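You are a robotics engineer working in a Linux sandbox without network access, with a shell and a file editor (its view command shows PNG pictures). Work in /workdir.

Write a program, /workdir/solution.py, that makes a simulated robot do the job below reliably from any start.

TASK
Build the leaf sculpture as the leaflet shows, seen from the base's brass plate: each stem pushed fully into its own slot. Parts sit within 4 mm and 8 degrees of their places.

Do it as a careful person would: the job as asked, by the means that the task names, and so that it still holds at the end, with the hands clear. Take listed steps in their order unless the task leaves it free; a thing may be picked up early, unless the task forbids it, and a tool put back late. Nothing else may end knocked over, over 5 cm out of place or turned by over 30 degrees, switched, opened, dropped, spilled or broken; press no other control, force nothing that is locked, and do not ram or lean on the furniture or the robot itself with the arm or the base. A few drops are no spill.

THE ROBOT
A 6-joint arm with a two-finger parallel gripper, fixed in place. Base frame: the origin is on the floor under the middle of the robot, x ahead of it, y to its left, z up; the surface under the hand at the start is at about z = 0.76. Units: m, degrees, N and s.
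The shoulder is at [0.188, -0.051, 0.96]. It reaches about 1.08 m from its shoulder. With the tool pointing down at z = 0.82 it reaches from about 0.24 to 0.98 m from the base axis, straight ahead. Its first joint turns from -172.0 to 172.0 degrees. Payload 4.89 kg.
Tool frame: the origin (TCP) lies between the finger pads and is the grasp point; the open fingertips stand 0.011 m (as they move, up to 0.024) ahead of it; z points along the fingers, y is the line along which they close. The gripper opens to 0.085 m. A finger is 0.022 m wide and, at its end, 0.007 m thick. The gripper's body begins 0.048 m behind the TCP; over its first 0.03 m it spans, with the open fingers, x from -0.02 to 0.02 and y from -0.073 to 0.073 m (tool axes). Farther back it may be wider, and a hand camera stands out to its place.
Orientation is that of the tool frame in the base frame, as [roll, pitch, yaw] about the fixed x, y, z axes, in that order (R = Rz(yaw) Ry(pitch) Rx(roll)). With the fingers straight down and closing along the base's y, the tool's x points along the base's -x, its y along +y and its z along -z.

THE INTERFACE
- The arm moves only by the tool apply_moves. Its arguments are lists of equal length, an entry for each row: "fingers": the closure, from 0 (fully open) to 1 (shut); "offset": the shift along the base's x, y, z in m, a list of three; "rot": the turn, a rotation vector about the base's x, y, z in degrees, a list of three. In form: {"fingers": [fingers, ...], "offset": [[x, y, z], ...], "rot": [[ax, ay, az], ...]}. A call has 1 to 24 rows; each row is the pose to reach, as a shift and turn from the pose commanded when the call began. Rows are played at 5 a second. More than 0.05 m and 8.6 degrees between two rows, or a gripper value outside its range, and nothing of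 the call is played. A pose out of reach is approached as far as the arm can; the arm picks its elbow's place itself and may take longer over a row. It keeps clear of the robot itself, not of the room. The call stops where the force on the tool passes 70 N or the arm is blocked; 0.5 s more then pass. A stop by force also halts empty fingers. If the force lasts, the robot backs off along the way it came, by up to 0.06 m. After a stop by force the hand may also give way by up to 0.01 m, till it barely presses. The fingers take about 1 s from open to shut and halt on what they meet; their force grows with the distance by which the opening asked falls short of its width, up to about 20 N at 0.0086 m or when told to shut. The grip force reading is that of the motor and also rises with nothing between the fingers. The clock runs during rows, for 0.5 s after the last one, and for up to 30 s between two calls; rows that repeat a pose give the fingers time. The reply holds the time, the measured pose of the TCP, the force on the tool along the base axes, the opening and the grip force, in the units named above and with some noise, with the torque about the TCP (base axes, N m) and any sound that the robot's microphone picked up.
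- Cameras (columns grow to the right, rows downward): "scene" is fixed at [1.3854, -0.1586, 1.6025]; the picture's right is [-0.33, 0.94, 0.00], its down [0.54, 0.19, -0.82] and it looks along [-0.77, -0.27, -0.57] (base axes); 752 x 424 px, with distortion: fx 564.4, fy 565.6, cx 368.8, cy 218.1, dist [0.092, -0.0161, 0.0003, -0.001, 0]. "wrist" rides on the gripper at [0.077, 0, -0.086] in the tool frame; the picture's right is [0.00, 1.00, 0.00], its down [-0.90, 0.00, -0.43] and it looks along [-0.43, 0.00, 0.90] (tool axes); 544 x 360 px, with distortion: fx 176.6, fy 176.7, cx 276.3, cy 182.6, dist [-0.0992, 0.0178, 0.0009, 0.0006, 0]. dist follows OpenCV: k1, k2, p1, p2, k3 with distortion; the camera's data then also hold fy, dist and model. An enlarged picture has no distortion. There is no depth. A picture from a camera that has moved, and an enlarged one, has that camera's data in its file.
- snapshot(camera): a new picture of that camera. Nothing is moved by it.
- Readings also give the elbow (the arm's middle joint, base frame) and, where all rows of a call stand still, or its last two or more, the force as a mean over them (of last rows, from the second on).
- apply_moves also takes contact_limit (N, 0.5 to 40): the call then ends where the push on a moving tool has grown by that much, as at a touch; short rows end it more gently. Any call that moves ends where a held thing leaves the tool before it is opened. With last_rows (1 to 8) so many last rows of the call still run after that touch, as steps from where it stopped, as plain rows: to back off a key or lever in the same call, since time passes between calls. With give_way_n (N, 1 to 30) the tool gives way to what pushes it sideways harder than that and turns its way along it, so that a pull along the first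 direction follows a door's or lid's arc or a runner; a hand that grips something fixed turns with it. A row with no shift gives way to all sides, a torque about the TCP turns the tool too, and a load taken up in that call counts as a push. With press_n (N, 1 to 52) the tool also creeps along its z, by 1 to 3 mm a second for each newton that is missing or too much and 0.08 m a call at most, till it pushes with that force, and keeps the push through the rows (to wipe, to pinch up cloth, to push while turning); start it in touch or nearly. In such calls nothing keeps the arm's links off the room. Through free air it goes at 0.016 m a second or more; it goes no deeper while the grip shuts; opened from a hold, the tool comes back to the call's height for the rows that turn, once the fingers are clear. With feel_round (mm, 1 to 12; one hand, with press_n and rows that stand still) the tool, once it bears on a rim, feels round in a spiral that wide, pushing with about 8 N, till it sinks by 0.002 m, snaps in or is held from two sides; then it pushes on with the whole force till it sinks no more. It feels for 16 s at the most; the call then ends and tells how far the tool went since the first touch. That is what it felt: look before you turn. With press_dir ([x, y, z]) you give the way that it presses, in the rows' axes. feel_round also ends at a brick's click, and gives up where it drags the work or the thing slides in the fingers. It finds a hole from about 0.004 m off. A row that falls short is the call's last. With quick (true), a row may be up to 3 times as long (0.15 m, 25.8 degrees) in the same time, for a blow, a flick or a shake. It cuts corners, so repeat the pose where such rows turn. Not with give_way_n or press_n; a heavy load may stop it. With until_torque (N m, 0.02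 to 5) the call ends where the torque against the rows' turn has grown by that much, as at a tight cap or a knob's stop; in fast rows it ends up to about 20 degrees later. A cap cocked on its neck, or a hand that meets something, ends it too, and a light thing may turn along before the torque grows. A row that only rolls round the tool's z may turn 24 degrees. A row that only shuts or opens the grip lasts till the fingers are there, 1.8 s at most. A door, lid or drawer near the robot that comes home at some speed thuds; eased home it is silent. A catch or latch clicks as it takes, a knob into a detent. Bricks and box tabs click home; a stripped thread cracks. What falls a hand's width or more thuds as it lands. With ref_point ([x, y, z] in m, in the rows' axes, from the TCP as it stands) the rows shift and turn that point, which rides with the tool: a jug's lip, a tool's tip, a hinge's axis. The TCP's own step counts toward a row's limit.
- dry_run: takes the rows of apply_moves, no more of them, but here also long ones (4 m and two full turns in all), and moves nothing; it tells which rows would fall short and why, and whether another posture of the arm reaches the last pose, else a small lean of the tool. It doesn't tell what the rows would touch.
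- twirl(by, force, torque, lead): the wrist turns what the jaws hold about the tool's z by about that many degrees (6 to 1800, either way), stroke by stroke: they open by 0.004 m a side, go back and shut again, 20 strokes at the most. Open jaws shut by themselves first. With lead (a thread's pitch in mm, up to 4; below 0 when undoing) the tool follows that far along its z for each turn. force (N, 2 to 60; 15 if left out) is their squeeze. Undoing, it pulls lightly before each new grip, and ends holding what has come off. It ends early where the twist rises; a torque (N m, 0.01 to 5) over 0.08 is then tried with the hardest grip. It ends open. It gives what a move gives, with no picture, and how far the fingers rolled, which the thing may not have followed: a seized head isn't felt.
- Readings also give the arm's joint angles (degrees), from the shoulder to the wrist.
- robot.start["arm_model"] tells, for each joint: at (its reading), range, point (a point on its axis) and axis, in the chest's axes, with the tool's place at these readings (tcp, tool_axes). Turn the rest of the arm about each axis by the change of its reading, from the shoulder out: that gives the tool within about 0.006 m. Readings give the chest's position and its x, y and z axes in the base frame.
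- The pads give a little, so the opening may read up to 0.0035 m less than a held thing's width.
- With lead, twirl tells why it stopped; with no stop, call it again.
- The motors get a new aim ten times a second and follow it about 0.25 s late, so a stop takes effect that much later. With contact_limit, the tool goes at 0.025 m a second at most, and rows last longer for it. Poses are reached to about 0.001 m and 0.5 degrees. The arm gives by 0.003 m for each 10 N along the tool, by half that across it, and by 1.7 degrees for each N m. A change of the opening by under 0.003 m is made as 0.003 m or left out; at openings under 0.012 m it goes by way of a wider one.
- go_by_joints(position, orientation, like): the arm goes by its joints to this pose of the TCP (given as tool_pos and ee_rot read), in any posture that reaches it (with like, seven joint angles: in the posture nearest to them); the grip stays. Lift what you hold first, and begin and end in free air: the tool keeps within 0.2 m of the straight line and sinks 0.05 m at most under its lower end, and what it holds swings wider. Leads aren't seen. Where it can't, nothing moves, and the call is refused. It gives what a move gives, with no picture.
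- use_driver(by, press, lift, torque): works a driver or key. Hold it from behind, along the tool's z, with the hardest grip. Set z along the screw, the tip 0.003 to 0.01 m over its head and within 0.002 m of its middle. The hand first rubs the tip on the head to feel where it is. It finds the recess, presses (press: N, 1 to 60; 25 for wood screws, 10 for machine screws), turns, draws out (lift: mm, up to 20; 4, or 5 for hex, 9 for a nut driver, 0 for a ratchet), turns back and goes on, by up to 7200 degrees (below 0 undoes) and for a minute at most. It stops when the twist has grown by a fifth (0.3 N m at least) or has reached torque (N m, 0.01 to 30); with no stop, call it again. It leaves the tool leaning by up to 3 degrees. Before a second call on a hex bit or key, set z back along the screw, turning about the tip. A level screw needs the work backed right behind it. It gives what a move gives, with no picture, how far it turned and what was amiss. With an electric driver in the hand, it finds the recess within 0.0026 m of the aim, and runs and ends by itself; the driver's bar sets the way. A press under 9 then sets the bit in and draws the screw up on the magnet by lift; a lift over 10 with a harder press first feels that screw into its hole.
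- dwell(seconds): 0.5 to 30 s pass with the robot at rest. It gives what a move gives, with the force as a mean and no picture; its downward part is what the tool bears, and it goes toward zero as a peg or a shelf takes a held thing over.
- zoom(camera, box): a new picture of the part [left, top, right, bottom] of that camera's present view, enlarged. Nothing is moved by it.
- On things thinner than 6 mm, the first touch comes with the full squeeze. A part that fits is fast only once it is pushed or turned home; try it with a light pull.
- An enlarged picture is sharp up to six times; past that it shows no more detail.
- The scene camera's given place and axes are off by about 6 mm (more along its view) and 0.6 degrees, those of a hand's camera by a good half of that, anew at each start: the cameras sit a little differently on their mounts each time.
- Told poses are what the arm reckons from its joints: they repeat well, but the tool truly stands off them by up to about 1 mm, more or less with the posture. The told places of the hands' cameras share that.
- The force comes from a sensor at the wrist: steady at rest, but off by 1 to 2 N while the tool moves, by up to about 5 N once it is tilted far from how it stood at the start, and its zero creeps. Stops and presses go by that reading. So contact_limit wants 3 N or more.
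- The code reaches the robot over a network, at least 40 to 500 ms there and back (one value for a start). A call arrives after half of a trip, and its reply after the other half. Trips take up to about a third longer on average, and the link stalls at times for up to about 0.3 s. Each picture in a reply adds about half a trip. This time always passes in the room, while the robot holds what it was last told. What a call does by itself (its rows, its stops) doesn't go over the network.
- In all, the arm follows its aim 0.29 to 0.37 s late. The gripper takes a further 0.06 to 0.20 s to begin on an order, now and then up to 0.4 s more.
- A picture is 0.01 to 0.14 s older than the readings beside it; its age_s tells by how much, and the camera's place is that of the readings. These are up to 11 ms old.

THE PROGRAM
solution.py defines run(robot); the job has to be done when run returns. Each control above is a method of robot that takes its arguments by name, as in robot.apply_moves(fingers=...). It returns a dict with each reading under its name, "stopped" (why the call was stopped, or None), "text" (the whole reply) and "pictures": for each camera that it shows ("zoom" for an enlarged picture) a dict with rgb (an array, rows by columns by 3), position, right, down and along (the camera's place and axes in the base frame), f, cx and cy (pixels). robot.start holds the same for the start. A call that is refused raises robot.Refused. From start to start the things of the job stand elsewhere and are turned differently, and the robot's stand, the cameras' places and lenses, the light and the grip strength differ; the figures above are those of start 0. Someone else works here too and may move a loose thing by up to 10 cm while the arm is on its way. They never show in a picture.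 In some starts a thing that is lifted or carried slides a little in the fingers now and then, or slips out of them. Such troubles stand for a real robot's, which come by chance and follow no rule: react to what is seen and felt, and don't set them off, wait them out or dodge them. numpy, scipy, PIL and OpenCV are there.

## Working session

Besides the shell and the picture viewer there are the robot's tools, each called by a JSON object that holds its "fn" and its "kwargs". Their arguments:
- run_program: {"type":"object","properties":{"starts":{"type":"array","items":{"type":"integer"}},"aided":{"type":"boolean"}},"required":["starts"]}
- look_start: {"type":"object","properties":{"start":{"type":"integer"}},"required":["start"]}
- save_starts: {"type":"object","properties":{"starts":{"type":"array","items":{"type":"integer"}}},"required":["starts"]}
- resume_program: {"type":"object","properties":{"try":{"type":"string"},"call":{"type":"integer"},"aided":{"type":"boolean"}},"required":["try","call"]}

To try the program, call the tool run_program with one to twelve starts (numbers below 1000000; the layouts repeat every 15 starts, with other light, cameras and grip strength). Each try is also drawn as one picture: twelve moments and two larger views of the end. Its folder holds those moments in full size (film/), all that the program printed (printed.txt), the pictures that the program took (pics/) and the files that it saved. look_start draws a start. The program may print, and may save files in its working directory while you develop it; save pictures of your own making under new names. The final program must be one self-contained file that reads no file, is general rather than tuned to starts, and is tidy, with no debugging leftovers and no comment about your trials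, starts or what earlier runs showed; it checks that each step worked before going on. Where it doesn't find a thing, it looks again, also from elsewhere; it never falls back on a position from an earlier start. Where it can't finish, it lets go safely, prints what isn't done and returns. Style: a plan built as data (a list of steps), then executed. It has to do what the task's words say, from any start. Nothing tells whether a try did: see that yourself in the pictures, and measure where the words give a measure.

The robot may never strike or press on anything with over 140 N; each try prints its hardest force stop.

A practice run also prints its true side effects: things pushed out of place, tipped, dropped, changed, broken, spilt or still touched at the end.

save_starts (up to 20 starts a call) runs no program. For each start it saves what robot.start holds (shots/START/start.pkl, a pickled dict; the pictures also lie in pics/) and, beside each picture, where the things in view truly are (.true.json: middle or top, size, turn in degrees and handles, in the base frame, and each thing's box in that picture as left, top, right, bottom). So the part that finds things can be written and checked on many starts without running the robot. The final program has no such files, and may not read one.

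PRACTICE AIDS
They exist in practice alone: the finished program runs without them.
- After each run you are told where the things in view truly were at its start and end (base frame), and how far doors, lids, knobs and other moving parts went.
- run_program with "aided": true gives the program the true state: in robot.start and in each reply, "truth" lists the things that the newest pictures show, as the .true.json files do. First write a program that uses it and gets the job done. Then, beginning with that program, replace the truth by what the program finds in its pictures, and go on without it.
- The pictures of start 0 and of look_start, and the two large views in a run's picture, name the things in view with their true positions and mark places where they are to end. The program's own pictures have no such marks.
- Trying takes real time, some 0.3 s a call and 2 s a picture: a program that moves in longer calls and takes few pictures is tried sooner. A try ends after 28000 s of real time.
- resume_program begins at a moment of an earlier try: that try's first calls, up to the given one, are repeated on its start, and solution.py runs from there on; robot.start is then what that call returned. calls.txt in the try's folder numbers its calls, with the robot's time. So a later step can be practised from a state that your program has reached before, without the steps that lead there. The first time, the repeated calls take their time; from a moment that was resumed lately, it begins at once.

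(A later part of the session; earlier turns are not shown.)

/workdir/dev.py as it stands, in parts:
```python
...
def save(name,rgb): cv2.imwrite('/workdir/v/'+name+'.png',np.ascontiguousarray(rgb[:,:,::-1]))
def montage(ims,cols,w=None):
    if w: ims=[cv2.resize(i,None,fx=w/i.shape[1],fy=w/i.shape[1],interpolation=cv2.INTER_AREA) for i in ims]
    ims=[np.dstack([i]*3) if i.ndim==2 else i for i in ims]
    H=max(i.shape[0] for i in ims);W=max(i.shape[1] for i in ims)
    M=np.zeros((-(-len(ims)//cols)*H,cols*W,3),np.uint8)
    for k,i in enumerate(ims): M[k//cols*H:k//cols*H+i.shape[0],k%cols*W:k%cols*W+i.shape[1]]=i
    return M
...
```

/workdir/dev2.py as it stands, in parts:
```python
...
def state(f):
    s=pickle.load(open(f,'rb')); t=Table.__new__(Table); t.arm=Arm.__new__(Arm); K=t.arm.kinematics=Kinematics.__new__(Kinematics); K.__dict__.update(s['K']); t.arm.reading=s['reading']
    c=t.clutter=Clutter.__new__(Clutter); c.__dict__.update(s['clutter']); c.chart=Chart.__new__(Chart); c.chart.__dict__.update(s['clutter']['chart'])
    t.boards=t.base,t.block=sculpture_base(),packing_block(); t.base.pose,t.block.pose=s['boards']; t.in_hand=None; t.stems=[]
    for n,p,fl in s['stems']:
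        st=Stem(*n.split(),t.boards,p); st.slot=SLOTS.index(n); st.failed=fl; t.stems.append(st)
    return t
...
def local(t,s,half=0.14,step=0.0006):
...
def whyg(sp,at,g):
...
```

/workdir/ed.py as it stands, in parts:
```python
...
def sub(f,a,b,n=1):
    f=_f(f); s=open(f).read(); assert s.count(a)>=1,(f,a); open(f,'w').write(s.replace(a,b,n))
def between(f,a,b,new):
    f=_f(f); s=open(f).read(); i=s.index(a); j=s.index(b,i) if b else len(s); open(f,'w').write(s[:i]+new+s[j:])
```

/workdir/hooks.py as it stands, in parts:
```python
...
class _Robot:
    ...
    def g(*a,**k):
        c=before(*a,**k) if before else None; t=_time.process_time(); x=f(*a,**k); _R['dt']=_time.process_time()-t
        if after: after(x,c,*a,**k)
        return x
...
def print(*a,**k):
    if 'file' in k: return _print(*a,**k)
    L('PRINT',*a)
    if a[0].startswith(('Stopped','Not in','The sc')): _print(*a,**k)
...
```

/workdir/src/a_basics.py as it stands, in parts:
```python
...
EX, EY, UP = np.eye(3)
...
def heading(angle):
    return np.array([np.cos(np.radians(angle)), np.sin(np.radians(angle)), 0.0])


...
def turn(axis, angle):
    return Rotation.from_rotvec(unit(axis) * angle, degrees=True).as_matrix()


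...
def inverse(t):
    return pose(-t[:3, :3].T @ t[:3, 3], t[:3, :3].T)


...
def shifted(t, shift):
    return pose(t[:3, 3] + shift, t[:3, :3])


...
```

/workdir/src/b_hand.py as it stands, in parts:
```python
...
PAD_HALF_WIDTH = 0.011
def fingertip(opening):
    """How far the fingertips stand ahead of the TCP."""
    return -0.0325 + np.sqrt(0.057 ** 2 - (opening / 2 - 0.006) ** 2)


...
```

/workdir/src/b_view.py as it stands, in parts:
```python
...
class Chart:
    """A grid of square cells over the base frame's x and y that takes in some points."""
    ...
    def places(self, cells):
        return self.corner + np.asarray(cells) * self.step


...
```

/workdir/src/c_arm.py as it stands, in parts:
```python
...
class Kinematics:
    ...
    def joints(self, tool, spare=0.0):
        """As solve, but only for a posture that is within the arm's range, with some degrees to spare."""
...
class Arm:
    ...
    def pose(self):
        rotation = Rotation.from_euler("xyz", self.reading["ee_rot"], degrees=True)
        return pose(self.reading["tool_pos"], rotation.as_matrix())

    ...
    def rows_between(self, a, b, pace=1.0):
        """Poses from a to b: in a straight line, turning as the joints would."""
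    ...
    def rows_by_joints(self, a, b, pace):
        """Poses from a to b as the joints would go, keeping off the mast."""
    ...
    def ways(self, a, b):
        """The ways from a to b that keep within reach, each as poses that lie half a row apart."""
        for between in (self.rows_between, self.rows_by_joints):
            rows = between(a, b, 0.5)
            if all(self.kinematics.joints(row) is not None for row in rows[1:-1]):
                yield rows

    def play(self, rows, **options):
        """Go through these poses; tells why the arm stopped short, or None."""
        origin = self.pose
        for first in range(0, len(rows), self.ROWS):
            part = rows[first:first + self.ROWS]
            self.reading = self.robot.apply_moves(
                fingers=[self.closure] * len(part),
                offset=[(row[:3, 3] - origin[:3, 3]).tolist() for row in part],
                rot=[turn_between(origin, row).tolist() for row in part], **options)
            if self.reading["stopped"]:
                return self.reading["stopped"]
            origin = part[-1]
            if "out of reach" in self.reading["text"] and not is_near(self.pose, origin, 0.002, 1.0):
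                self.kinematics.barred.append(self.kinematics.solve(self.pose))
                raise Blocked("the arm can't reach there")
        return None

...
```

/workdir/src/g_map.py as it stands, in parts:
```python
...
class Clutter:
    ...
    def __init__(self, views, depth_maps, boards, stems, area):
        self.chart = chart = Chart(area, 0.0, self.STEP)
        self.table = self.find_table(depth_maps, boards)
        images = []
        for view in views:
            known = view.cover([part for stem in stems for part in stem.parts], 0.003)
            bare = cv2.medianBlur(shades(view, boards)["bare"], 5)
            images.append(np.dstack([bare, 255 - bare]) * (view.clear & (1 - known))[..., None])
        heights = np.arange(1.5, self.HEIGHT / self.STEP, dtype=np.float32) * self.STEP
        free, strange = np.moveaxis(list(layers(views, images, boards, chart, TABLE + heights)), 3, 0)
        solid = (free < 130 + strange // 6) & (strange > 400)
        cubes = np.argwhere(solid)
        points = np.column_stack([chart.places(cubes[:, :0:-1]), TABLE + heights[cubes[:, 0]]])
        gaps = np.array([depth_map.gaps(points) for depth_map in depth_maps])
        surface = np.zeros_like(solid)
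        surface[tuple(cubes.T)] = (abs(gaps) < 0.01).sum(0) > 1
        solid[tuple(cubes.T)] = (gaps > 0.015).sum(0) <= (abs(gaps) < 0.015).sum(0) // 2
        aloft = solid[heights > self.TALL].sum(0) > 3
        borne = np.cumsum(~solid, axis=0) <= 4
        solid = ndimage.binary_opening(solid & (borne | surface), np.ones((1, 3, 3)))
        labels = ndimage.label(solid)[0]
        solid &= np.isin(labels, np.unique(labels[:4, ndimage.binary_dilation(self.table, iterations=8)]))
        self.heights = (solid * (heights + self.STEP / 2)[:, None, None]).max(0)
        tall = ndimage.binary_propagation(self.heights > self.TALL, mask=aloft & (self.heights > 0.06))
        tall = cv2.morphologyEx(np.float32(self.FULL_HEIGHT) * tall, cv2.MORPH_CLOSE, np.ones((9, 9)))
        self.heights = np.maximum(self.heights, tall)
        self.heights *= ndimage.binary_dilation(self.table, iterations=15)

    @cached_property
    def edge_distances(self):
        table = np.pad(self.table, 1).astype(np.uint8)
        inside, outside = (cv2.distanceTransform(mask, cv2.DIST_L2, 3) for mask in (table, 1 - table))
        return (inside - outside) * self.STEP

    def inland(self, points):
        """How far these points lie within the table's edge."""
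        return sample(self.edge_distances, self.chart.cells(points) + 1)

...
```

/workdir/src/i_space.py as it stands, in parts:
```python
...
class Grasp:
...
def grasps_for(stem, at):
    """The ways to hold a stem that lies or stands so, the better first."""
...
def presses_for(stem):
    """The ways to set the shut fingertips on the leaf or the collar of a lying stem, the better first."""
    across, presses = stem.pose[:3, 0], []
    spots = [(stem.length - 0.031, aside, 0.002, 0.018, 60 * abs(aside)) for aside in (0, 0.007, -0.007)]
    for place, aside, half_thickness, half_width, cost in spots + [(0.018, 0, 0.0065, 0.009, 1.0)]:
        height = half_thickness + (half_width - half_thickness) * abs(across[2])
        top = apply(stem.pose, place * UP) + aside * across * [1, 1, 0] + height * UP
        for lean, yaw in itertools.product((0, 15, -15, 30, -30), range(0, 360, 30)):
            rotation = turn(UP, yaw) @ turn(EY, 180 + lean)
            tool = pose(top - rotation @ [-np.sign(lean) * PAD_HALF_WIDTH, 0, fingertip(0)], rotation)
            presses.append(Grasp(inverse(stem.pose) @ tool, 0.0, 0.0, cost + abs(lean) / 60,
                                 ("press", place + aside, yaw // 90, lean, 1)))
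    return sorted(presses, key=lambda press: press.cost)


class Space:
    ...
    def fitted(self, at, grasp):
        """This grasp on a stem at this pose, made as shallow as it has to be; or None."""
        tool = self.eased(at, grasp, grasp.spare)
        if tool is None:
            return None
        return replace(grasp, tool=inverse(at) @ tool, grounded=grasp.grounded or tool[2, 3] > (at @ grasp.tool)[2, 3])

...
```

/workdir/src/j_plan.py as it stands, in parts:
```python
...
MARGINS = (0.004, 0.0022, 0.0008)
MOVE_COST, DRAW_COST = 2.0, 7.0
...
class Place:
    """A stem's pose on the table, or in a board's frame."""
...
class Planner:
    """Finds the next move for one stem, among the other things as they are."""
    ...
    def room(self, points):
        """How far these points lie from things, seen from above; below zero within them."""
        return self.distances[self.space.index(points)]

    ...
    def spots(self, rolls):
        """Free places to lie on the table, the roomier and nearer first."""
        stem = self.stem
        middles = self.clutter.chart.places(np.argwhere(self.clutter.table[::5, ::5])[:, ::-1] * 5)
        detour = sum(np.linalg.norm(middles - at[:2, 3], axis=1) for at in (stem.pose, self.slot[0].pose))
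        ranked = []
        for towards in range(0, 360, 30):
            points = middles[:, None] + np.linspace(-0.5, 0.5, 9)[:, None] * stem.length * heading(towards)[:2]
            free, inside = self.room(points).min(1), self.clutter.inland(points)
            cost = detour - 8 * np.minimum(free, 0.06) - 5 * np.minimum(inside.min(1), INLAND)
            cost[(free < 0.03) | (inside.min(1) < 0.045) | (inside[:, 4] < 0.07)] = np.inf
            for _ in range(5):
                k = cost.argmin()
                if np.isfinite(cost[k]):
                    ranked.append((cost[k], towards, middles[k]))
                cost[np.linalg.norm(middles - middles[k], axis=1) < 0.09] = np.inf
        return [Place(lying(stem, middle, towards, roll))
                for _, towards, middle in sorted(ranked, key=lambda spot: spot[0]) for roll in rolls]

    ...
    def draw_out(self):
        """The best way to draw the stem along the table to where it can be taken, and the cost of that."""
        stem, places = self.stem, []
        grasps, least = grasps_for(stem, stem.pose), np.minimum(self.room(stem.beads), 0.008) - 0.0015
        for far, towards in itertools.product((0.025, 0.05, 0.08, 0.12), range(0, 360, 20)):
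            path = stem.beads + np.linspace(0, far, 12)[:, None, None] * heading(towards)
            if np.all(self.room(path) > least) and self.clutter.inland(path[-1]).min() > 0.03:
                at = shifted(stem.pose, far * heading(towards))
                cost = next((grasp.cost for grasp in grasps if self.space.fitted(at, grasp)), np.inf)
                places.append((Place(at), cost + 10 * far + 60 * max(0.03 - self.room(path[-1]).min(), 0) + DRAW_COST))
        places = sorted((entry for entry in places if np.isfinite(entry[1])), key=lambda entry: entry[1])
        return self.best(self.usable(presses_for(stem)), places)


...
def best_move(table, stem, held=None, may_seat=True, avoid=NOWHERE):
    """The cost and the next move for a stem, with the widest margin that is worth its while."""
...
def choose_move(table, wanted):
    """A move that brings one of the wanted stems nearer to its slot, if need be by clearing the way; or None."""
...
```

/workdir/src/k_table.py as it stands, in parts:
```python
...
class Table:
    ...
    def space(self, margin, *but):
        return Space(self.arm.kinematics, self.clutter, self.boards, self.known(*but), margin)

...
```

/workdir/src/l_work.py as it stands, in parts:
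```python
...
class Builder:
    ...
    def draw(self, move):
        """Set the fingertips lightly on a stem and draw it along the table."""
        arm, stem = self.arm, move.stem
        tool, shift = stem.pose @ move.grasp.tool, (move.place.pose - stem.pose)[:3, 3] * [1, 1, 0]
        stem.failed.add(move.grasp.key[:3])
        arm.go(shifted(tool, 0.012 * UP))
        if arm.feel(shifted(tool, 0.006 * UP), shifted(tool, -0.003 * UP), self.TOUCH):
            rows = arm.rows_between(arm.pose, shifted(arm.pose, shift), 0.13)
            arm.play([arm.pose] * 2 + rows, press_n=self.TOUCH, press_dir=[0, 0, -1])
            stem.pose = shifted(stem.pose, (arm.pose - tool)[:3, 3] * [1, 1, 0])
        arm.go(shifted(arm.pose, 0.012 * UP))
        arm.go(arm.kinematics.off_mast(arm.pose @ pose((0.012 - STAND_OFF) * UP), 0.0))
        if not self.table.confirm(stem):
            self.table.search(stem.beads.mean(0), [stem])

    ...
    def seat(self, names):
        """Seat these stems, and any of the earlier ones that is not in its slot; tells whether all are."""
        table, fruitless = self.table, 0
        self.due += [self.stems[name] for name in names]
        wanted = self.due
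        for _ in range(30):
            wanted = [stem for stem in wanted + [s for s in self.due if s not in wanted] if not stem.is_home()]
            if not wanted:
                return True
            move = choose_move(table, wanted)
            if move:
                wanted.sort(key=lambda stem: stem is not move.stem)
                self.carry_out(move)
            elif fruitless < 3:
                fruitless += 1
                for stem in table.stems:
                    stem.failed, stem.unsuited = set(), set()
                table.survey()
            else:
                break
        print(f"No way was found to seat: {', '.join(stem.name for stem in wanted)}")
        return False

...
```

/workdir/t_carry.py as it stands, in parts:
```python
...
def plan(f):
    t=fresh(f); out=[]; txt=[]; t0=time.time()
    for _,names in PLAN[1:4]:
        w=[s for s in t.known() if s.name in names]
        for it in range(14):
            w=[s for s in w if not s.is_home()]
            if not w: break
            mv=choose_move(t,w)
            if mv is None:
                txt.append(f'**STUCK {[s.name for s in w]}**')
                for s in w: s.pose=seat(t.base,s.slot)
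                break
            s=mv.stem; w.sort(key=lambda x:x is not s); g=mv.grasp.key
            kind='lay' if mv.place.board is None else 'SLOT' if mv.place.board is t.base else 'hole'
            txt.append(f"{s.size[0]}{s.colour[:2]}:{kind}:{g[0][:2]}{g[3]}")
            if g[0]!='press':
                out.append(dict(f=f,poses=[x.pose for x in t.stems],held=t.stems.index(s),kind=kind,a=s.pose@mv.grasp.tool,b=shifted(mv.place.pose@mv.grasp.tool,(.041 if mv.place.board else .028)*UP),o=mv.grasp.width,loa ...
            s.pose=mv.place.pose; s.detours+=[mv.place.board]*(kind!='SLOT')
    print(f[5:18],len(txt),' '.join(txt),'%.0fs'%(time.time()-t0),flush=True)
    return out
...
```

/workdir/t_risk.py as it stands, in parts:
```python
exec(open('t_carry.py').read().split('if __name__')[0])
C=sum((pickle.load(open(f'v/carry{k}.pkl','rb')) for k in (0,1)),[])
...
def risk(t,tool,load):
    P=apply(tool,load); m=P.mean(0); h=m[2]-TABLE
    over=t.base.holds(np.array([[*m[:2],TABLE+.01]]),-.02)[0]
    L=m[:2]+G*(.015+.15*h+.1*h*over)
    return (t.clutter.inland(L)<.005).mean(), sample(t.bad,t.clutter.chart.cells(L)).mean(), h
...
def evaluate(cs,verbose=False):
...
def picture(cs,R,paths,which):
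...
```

View /workdir/v/a.png

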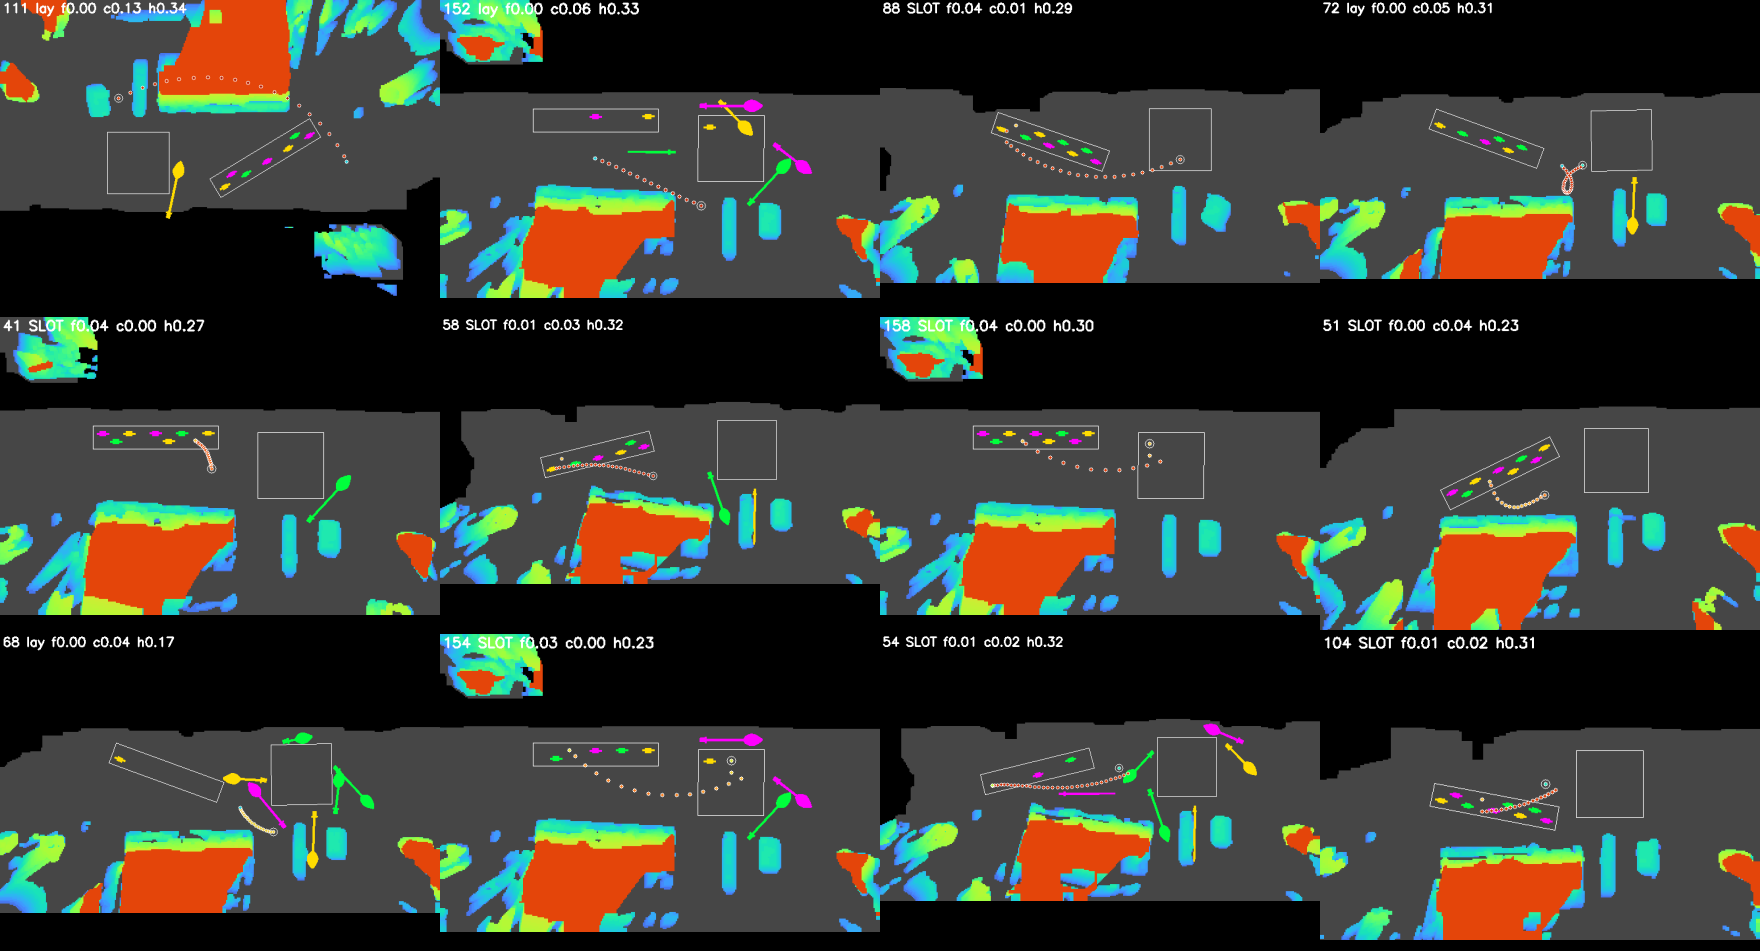

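```bash
cd /workdir; export OMP_NUM_THREADS=1 OPENBLAS_NUM_THREADS=1; ls runs/*/s*nomove.pkl | tr '\n' ' '; cat > t_x.py <<'E'
exec(open('dev2.py').read())
ims=[]
for f,n in (('runs/030_start108/s0609_nomove.pkl','tall green'),('runs/030_start94/s0324_nomove.pkl','medium black'),('runs/027_start79/s0097_survey.pkl','medium black')):
    t=state(f); s=[s for s in t.stems if s.name==n][0]; ims.append(local(t,s,.17,.0007))
    for m in MARGINS[1:]:
        sp=t.space(m,s); P=Planner(sp,s)
        print(n,m,'grasps',Counter(whyg(sp,s.pose,g) for g in grasps_for(s,s.pose)).most_common(5))
        print('   presses',Counter((g.key[1]<.03,whyg(sp,s.pose,g)) for g in presses_for(s)).most_common(9))
        least=np.minimum(P.room(s.beads), 0.008) - 0.0015
        ok=[(far,a) for far,a in itertools.product((0.025, 0.05, 0.08, 0.12), range(0, 360, 20)) if np.all(P.room(s.beads + np.linspace(0, far, 12)[:, None, None] * heading(a))>least)]
        print('   free paths',ok)
save('a',montage(ims,3))
E
python3 t_x.py
```

```text
runs/023_start60/s0615_nomove.pkl runs/024_start45/s0341_nomove.pkl runs/024_start49/s0309_nomove.pkl runs/025_start65/s0267_nomove.pkl runs/025_start65/s0358_nomove.pkl runs/025_start65/s0450_nomove.pkl runs/025_start65/s0542_nomove.pkl runs/025_start67/s0345_nomove.pkl runs/025_start67/s0436_nomove.pkl runs/025_start67/s0528_nomove.pkl runs/025_start67/s0620_nomove.pkl runs/025_start70/s0319_nomove.pkl runs/025_start70/s0410_nomove.pkl runs/025_start70/s0502_nomove.pkl runs/025_start70/s0594_nomove.pkl runs/026_start78/s0810_nomove.pkl runs/026_start78/s0949_nomove.pkl runs/026_start78/s1041_nomove.pkl runs/026_start78/s1133_nomove.pkl runs/027_start79/s0364_nomove.pkl runs/027_start83/s0448_nomove.pkl runs/027_start83/s0537_nomove.pkl runs/027_start83/s0627_nomove.pkl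 runs/027_start83/s0717_nomove.pkl runs/029_start97/s0538_nomove.pkl runs/029_start97/s0630_nomove.pkl runs/029_start97/s0722_nomove.pkl runs/029_start97/s0814_nomove.pkl runs/029_start97/s0949_nomove.pkl runs/029_start97/s1040_nomove.pkl runs/029_start97/s1132_nomove.pkl runs/029_start97/s1224_nomove.pkl runs/029_start97/s1243_nomove.pkl runs/029_start97/s1335_nomove.pkl runs/029_start97/s1427_nomove.pkl runs/029_start97/s1519_nomove.pkl runs/030_start108/s0609_nomove.pkl runs/030_start108/s0699_nomove.pkl runs/030_start108/s0790_nomove.pkl runs/030_start108/s0881_nomove.pkl runs/030_start108/s0900_nomove.pkl runs/030_start108/s1012_nomove.pkl runs/030_start108/s1103_nomove.pkl runs/030_start108/s1220_nomove.pkl runs/030_start112/s0401_nomove.pkl runs/030_start94/s0324_nomove.pkl tall green 0.0022 grasps [('rise', 1084), ('body0', 2)]
   presses [((False, 'rise'), 180), ((True, 'rise'), 56), ((True, 'body0'), 4)]
   free paths []
tall green 0.0008 grasps [('rise', 1083), ('armclutter0', 2), ('body0', 1)]
   presses [((False, 'rise'), 180), ((True, 'rise'), 56), ((True, 'body0'), 4)]
   free paths []
medium black 0.0022 grasps [('rise', 608), ('armclutter0', 6), ('body0', 4)]
   presses [((False, 'body0'), 85), ((True, 'rise'), 56), ((False, 'reach0'), 55), ((False, 'rise'), 38), ((True, 'body0'), 4), ((False, 'armclutter0'), 2)]
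   free paths [(0.025, 80)]
medium black 0.0008 grasps [('rise', 592), ('body0', 19), ('armclutter0', 6), ('reach0', 1)]
   presses [((False, 'reach0'), 93), ((True, 'rise'), 56), ((False, 'rise'), 38), ((False, 'body0'), 35), ((False, 'armclutter0'), 14), ((True, 'body0'), 4)]
   free paths [(0.025, 80)]
medium black 0.0022 grasps [('rise', 604), ('body0', 6), ('armclutter0', 2)]
   presses [((False, 'body0'), 92), ((True, 'rise'), 60), ((False, 'reach0'), 59), ((False, 'rise'), 24), ((False, 'armclutter0'), 5)]
   free paths [(0.025, 80), (0.025, 100)]
medium black 0.0008 grasps [('rise', 606), ('body0', 2), ('armclutter0', 2), ('armclutter0.0225', 2)]
   presses [((False, 'reach0'), 90), ((True, 'rise'), 60), ((False, 'body0'), 55), ((False, 'rise'), 24), ((False, 'armclutter0'), 11)]
   free paths [(0.025, 80), (0.025, 100)]
```

View /workdir/v/a.png

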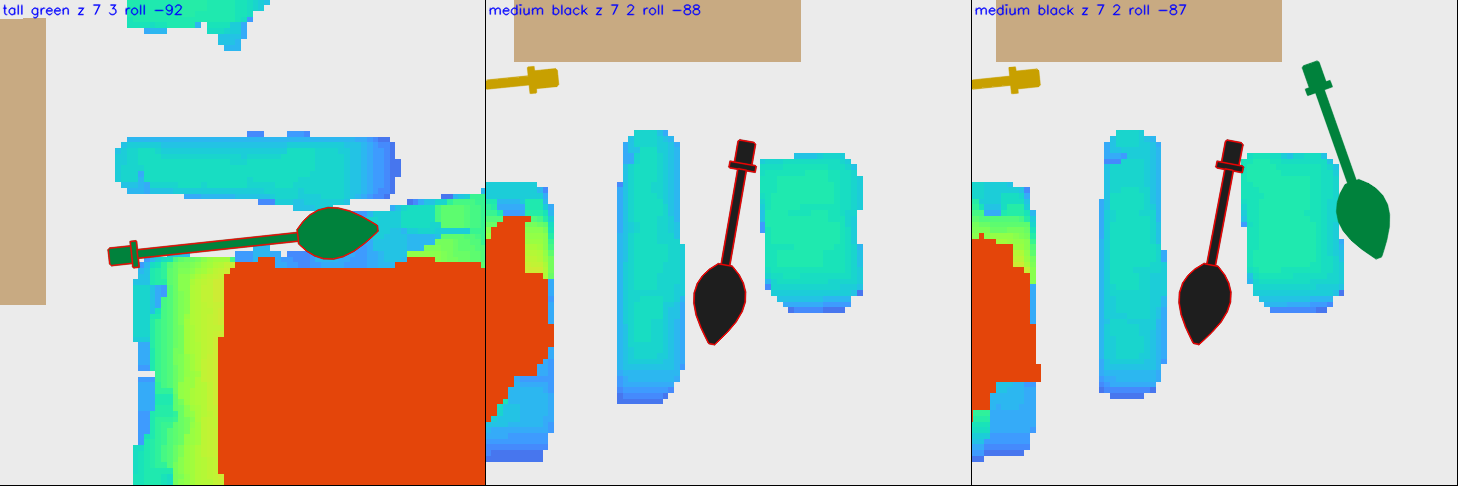

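```bash
cd /workdir; export OMP_NUM_THREADS=1 OPENBLAS_NUM_THREADS=1; cat > e2.py <<'E'
from ed import *
sub('i_space','''leaf or the collar of a lying stem''','''leaf or the foot of a lying stem''')
sub('i_space','''    for place, aside, half_thickness, half_width, cost in spots + [(0.018, 0, 0.0065, 0.009, 1.0)]:
''','''    spots += [(0.018, 0, 0.0065, 0.009, 1.0), (0.007, 0, 0.0035, 0.006, 2.0)]
    for place, aside, half_thickness, half_width, cost in spots:
''')
between('i_space','''        for lean, yaw in itertools.product((0, 15, -15, 30, -30)''','''    return sorted(presses''','''        for (lean, tilt), yaw in itertools.product(leans, range(0, 360, 30)):
            rotation = turn(UP, yaw) @ turn(EY, 180 + lean) @ turn(EX, tilt)
            corner = [-np.sign(lean) * PAD_HALF_WIDTH, np.sign(tilt) * 0.007, fingertip(0)]
            presses.append(Grasp(inverse(stem.pose) @ pose(top - rotation @ corner, rotation), 0.0, 0.0,
                                 cost + (abs(lean) + abs(tilt)) / 60, ("press", place + aside, yaw // 90, lean, 1)))
''')
sub('i_space','''    across, presses = stem.pose[:3, 0], []
''','''    across, presses = stem.pose[:3, 0], []
    leans = [(lean, 0) for lean in range(-45, 46, 15)] + [(0, tilt) for tilt in (-25, 25)]
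''')
between('j_plan','''        grasps, least = grasps_for''','''        places = sorted((entry''','''        grasps, room = grasps_for(stem, stem.pose), np.minimum(self.room(stem.beads), 0.008)
        for far, towards in itertools.product((0.02, 0.035, 0.05, 0.08, 0.12), range(0, 360, 15)):
            path = stem.beads + np.linspace(0, far, 12)[:, None, None] * heading(towards)
            squeeze = (room - self.room(path)).max()
            if squeeze < 0.012 and self.clutter.inland(path[-1]).min() > 0.03:
                at = shifted(stem.pose, far * heading(towards))
                cost = next((grasp.cost for grasp in grasps if self.space.fitted(at, grasp)), np.inf)
                cost += 10 * far + 300 * squeeze + 60 * max(0.03 - self.room(path[-1]).min(), 0)
                places.append((Place(at), cost + DRAW_COST))
''')
E
python3 e2.py; cat ed.py; grep -n "def presses_for" -A20 src/i_space.py; cat > t_x.py <<'E'
exec(open('dev2.py').read())
for f,n in [(f'runs/030_start108/s0{k}_nomove.pkl','tall green') for k in (609,699,790)]+[('runs/030_start94/s0324_nomove.pkl','medium black'),('runs/027_start79/s0364_nomove.pkl','medium black'),('runs/024_start49/s0309_nomove.pkl','medium black')]:
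  for trim in (0,1):
    t=state(f); t.arm.kinematics.barred=[]; s=[s for s in t.stems if s.name==n][0]; t0=time.time(); s.failed=set()
    if trim: t.clutter.heights=cv2.erode(t.clutter.heights,np.ones((3,3)))
    c,m=best_move(t,s)
    print(f[5:24],trim,'%.1f'%c,m and (m.grasp.key,m.margin,((m.place.pose-s.pose)[:2,3]*1e3).round()),'%.0fs'%(time.time()-t0),flush=True)
E
python3 t_x.py
```

```text
import os
def _f(f):
    for g in ('src/'+f+'.py','src/'+f,f):
        if os.path.exists(g): return g
    raise FileNotFoundError(f)
def sub(f,a,b,n=1):
    f=_f(f); s=open(f).read(); assert s.count(a)>=1,(f,a); open(f,'w').write(s.replace(a,b,n))
def between(f,a,b,new):
    f=_f(f); s=open(f).read(); i=s.index(a); j=s.index(b,i) if b else len(s); open(f,'w').write(s[:i]+new+s[j:])
125:def presses_for(stem):
126-    """The ways to set the shut fingertips on the leaf or the foot of a lying stem, the better first."""
127-    across, presses = stem.pose[:3, 0], []
128-    leans = [(lean, 0) for lean in range(-45, 46, 15)] + [(0, tilt) for tilt in (-25, 25)]
129-    spots = [(stem.length - 0.031, aside, 0.002, 0.018, 60 * abs(aside)) for aside in (0, 0.007, -0.007)]
130-    spots += [(0.018, 0, 0.0065, 0.009, 1.0), (0.007, 0, 0.0035, 0.006, 2.0)]
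131-    for place, aside, half_thickness, half_width, cost in spots:
132-        height = half_thickness + (half_width - half_thickness) * abs(across[2])
133-        top = apply(stem.pose, place * UP) + aside * across * [1, 1, 0] + height * UP
134-        for (lean, tilt), yaw in itertools.product(leans, range(0, 360, 30)):
135-            rotation = turn(UP, yaw) @ turn(EY, 180 + lean) @ turn(EX, tilt)
136-            corner = [-np.sign(lean) * PAD_HALF_WIDTH, np.sign(tilt) * 0.007, fingertip(0)]
137-            presses.append(Grasp(inverse(stem.pose) @ pose(top - rotation @ corner, rotation), 0.0, 0.0,
138-                                 cost + (abs(lean) + abs(tilt)) / 60, ("press", place + aside, yaw // 90, lean, 1)))
139-    return sorted(presses, key=lambda press: press.cost)
140-
141-
142-class Space:
143-    """The room that boards, clutter and some stems leave, less a margin."""
144-
145-    STEP = 0.0015
030_start108/s0609_ 0 21.0 (('press', 0.007, 1, 45, 1), 0.0022, array([-20.,   0.])) 1s
030_start108/s0609_ 1 20.1 (('press', 0.007, 1, 45, 1), 0.004, array([-20.,   0.])) 1s
030_start108/s0699_ 0 inf None 1s
030_start108/s0699_ 1 20.0 (('press', 0.007, 0, 0, 1), 0.0022, array([-35.,   0.])) 1s
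030_start108/s0790_ 0 inf None 0s
030_start108/s0790_ 1 19.4 (('press', 0.007, 0, 0, 1), 0.0022, array([-35.,   0.])) 1s
030_start94/s0324_n 0 16.8 (('press', 0.007, 3, 0, 1), 0.0008, array([-9., 34.])) 2s
030_start94/s0324_n 1 12.2 (('press', 0.018, 2, 0, 1), 0.0022, array([ 0., 50.])) 2s
027_start79/s0364_n 0 inf None 2s
027_start79/s0364_n 1 12.5 (('flange', 0, 2, 0, 1), 0.0008, array([-565.,   88.])) 2s
024_start49/s0309_n 0 inf None 2s
024_start49/s0309_n 1 14.2 (('press', 0.007, 1, 0, 1), 0.0022, array([ 0., 35.])) 1s
```

```bash
cd /workdir; export OMP_NUM_THREADS=1 OPENBLAS_NUM_THREADS=1; cat > e2.py <<'E'
from ed import *
sub('l_work','shifted(tool, 0.006 * UP), shifted(tool, -0.003 * UP), self.TOUCH','shifted(tool, 0.006 * UP), shifted(tool, -0.005 * UP), self.TOUCH')
sub('g_map','''        self.heights *= ndimage.binary_dilation(self.table, iterations=15)
''','''        self.heights *= ndimage.binary_dilation(self.table, iterations=15)
        self.untrimmed = self.heights

    def trim(self, cells):
        """Take so many cells round each thing for free, since the views make things look wider than they are."""
        self.heights = cv2.erode(self.untrimmed, np.ones((2 * cells + 1,) * 2))
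''')
sub('l_work','''            move = choose_move(table, wanted)
            if move:
''','''            for cells in (0, 1):
                table.clutter.trim(cells)
                move = choose_move(table, wanted)
                if move:
                    break
            if move:
''')
E
python3 e2.py; cp src/c_arm.py v/c_arm_old.py; cat > t_y.py <<'E'
exec(open('t_risk.py').read().split("if __name__=='__main__':\n    cs")[0])
R,paths=evaluate(C); o=np.argsort(-R[:,1]); print([(int(k),round(R[k,1],3)) for k in o[:12]]); o2=np.argsort(-R[:,0]); print([(int(k),round(R[k,0],3)) for k in o2[:12]]); picture(C,R,paths,list(o[:8])+list(o2[:4]))
E
sed -i 's/G\*(.015+.15\*h+.1\*h\*over)/G*(.028+.08*h+.2*h*over)/' t_risk.py; python3 t_y.py
```

```text
n 317 none 0 floor 0.0087 cramped 0.0114 maxh 0.192 rows 30.1 | sums 0.280 0.420 high>.27: 0.15 0.28s
[(199, np.float64(0.147)), (293, np.float64(0.141)), (222, np.float64(0.135)), (13, np.float64(0.133)), (251, np.float64(0.107)), (99, np.float64(0.098)), (241, np.float64(0.091)), (239, np.float64(0.079)), (203, np.float64(0.076)), (71, np.float64(0.066)), (52, np.float64(0.064)), (187, np.float64(0.064))]
[(312, np.float64(0.084)), (134, np.float64(0.073)), (63, np.float64(0.07)), (314, np.float64(0.07)), (82, np.float64(0.07)), (132, np.float64(0.065)), (84, np.float64(0.057)), (316, np.float64(0.056)), (65, np.float64(0.056)), (29, np.float64(0.054)), (145, np.float64(0.053)), (191, np.float64(0.049))]
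```

View /workdir/v/a.png

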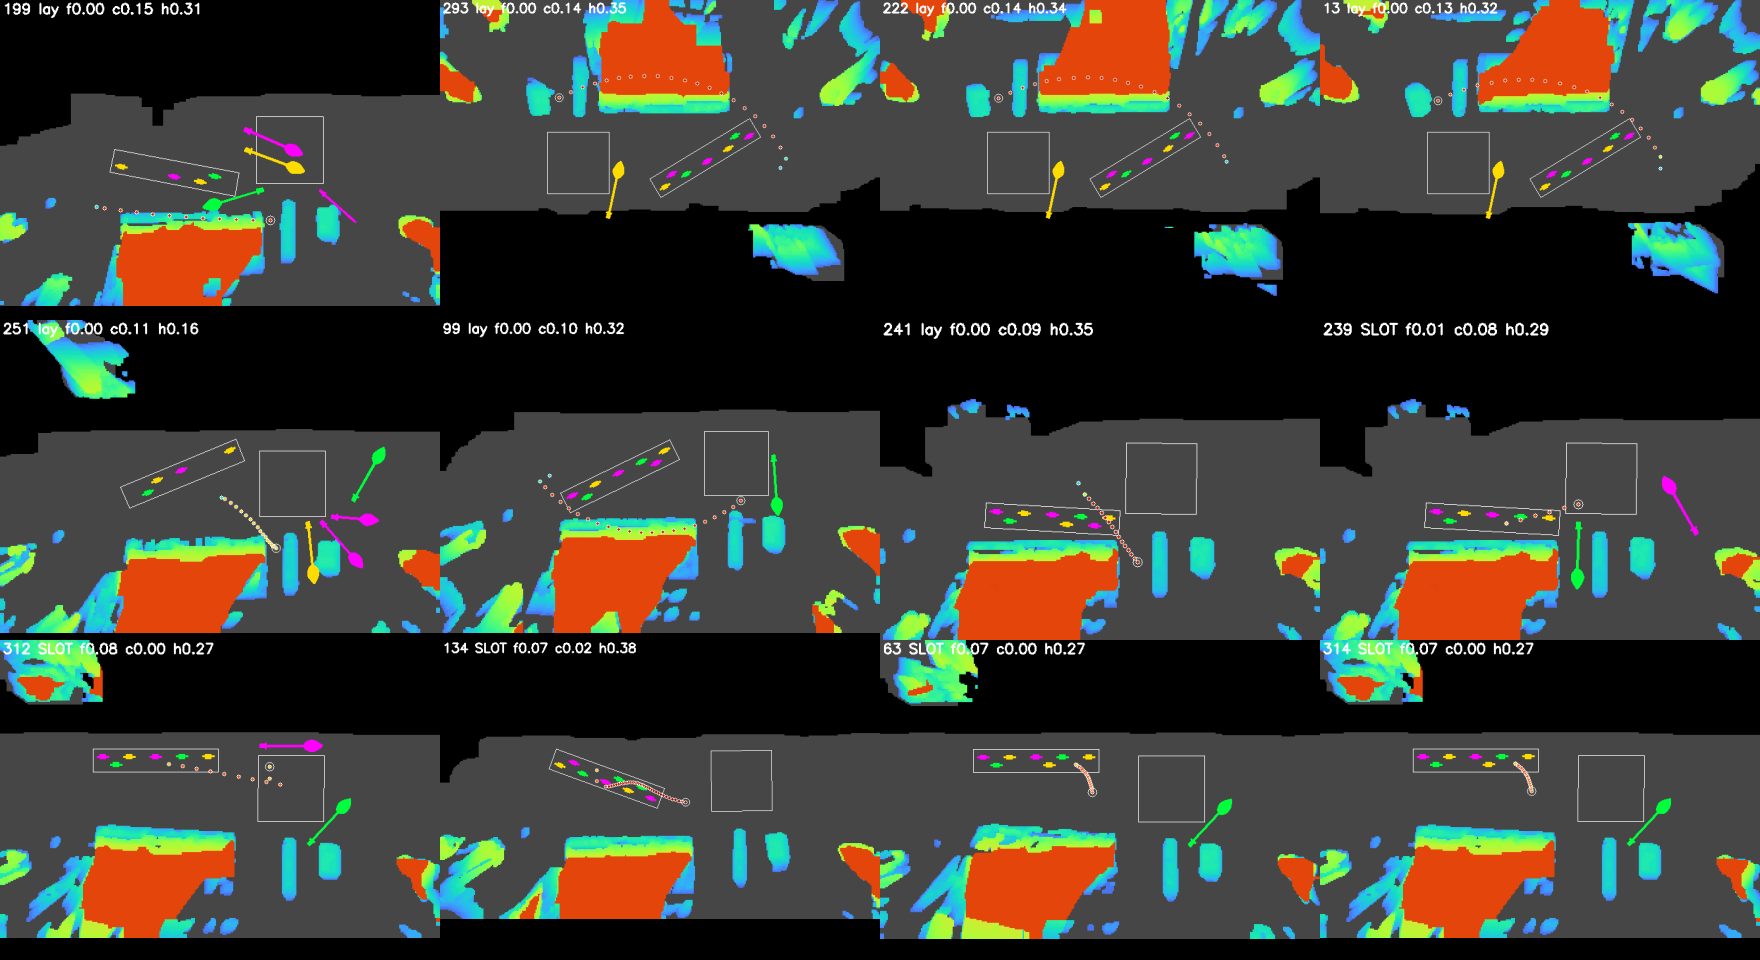

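```bash
cd /workdir; export OMP_NUM_THREADS=1 OPENBLAS_NUM_THREADS=1; cat > e2.py <<'E'
from ed import *
sub('j_plan','''        detour = sum(np.linalg.norm(middles - at[:2, 3], axis=1) for at in (stem.pose, self.slot[0].pose))
''','''        there, onwards = (np.linalg.norm(middles - at[:2, 3], axis=1) for at in (stem.pose, self.slot[0].pose))
        detour = 1.3 * there + 0.5 * onwards
''')
between('c_arm','''        for between in (self.rows_between''','''    def play(''','''        def within_reach(rows):
            return all(self.kinematics.joints(row) is not None for row in rows[1:-1])

        yield from filter(within_reach, [self.rows_between(a, b, 0.5)])
        arc = self.rows_by_joints(a, b, 0.5)
        places = np.array([row[:3, 3] for row in [a] + arc])
        walked = np.linalg.norm(np.diff(places, axis=0), axis=1).cumsum() + 1e-9
        inwards = places[0] + np.outer(walked / walked[-1], places[-1] - places[0]) - places[1:]
        yield from filter(within_reach, ([shifted(row, share * way) for row, way in zip(arc, inwards)]
                                         for share in (0.75, 0.4, 0)))

''')
sub('c_arm','"""The ways from a to b that keep within reach, each as poses that lie half a row apart."""','"""The ways from a to b that keep within reach, the straighter first, each as poses half a row apart."""')
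sub('dev2.py',"c.chart=Chart.__new__(Chart)","c.untrimmed=c.heights; c.chart=Chart.__new__(Chart)")
sub('t_carry.py',"            mv=choose_move(t,w)\n","            t.clutter.trim(0); mv=choose_move(t,w)\n            if mv is None: t.clutter.trim(1); mv=choose_move(t,w); txt.append('TRIM')\n")
E
python3 e2.py; python3 t_y.py | head -1; mkdir -p v/old; cp v/carry?.pkl v/c?.txt v/old/; (python3 t_carry.py 0 > v/c0.txt 2>&1 &  python3 t_carry.py 1 > v/c1.txt 2>&1; wait); cut -c1-17 v/c0.txt v/c1.txt | tr '\n' ';'; grep -h -E "STUCK|TRIM|Error" v/c?.txt | cut -c1-300
```

```text
n 317 none 0 floor 0.0087 cramped 0.0111 maxh 0.187 rows 29.9 | sums 0.275 0.409 high>.27: 0.13 0.41s
Still running in the background as job /tmp/bash_jobs.1000/644c90a4a285 (pid 8978).Exception ignored on flushing sys.stdout:
BrokenPipeError: [Errno 32] Broken pipe
```

```bash
cd /workdir; export OMP_NUM_THREADS=1 OPENBLAS_NUM_THREADS=1; python3 t_y.py | head -1
```

```text
n 317 none 0 floor 0.0087 cramped 0.0111 maxh 0.187 rows 29.9 | sums 0.275 0.409 high>.27: 0.13 0.61sException ignored on flushing sys.stdout:
BrokenPipeError: [Errno 32] Broken pipe
```

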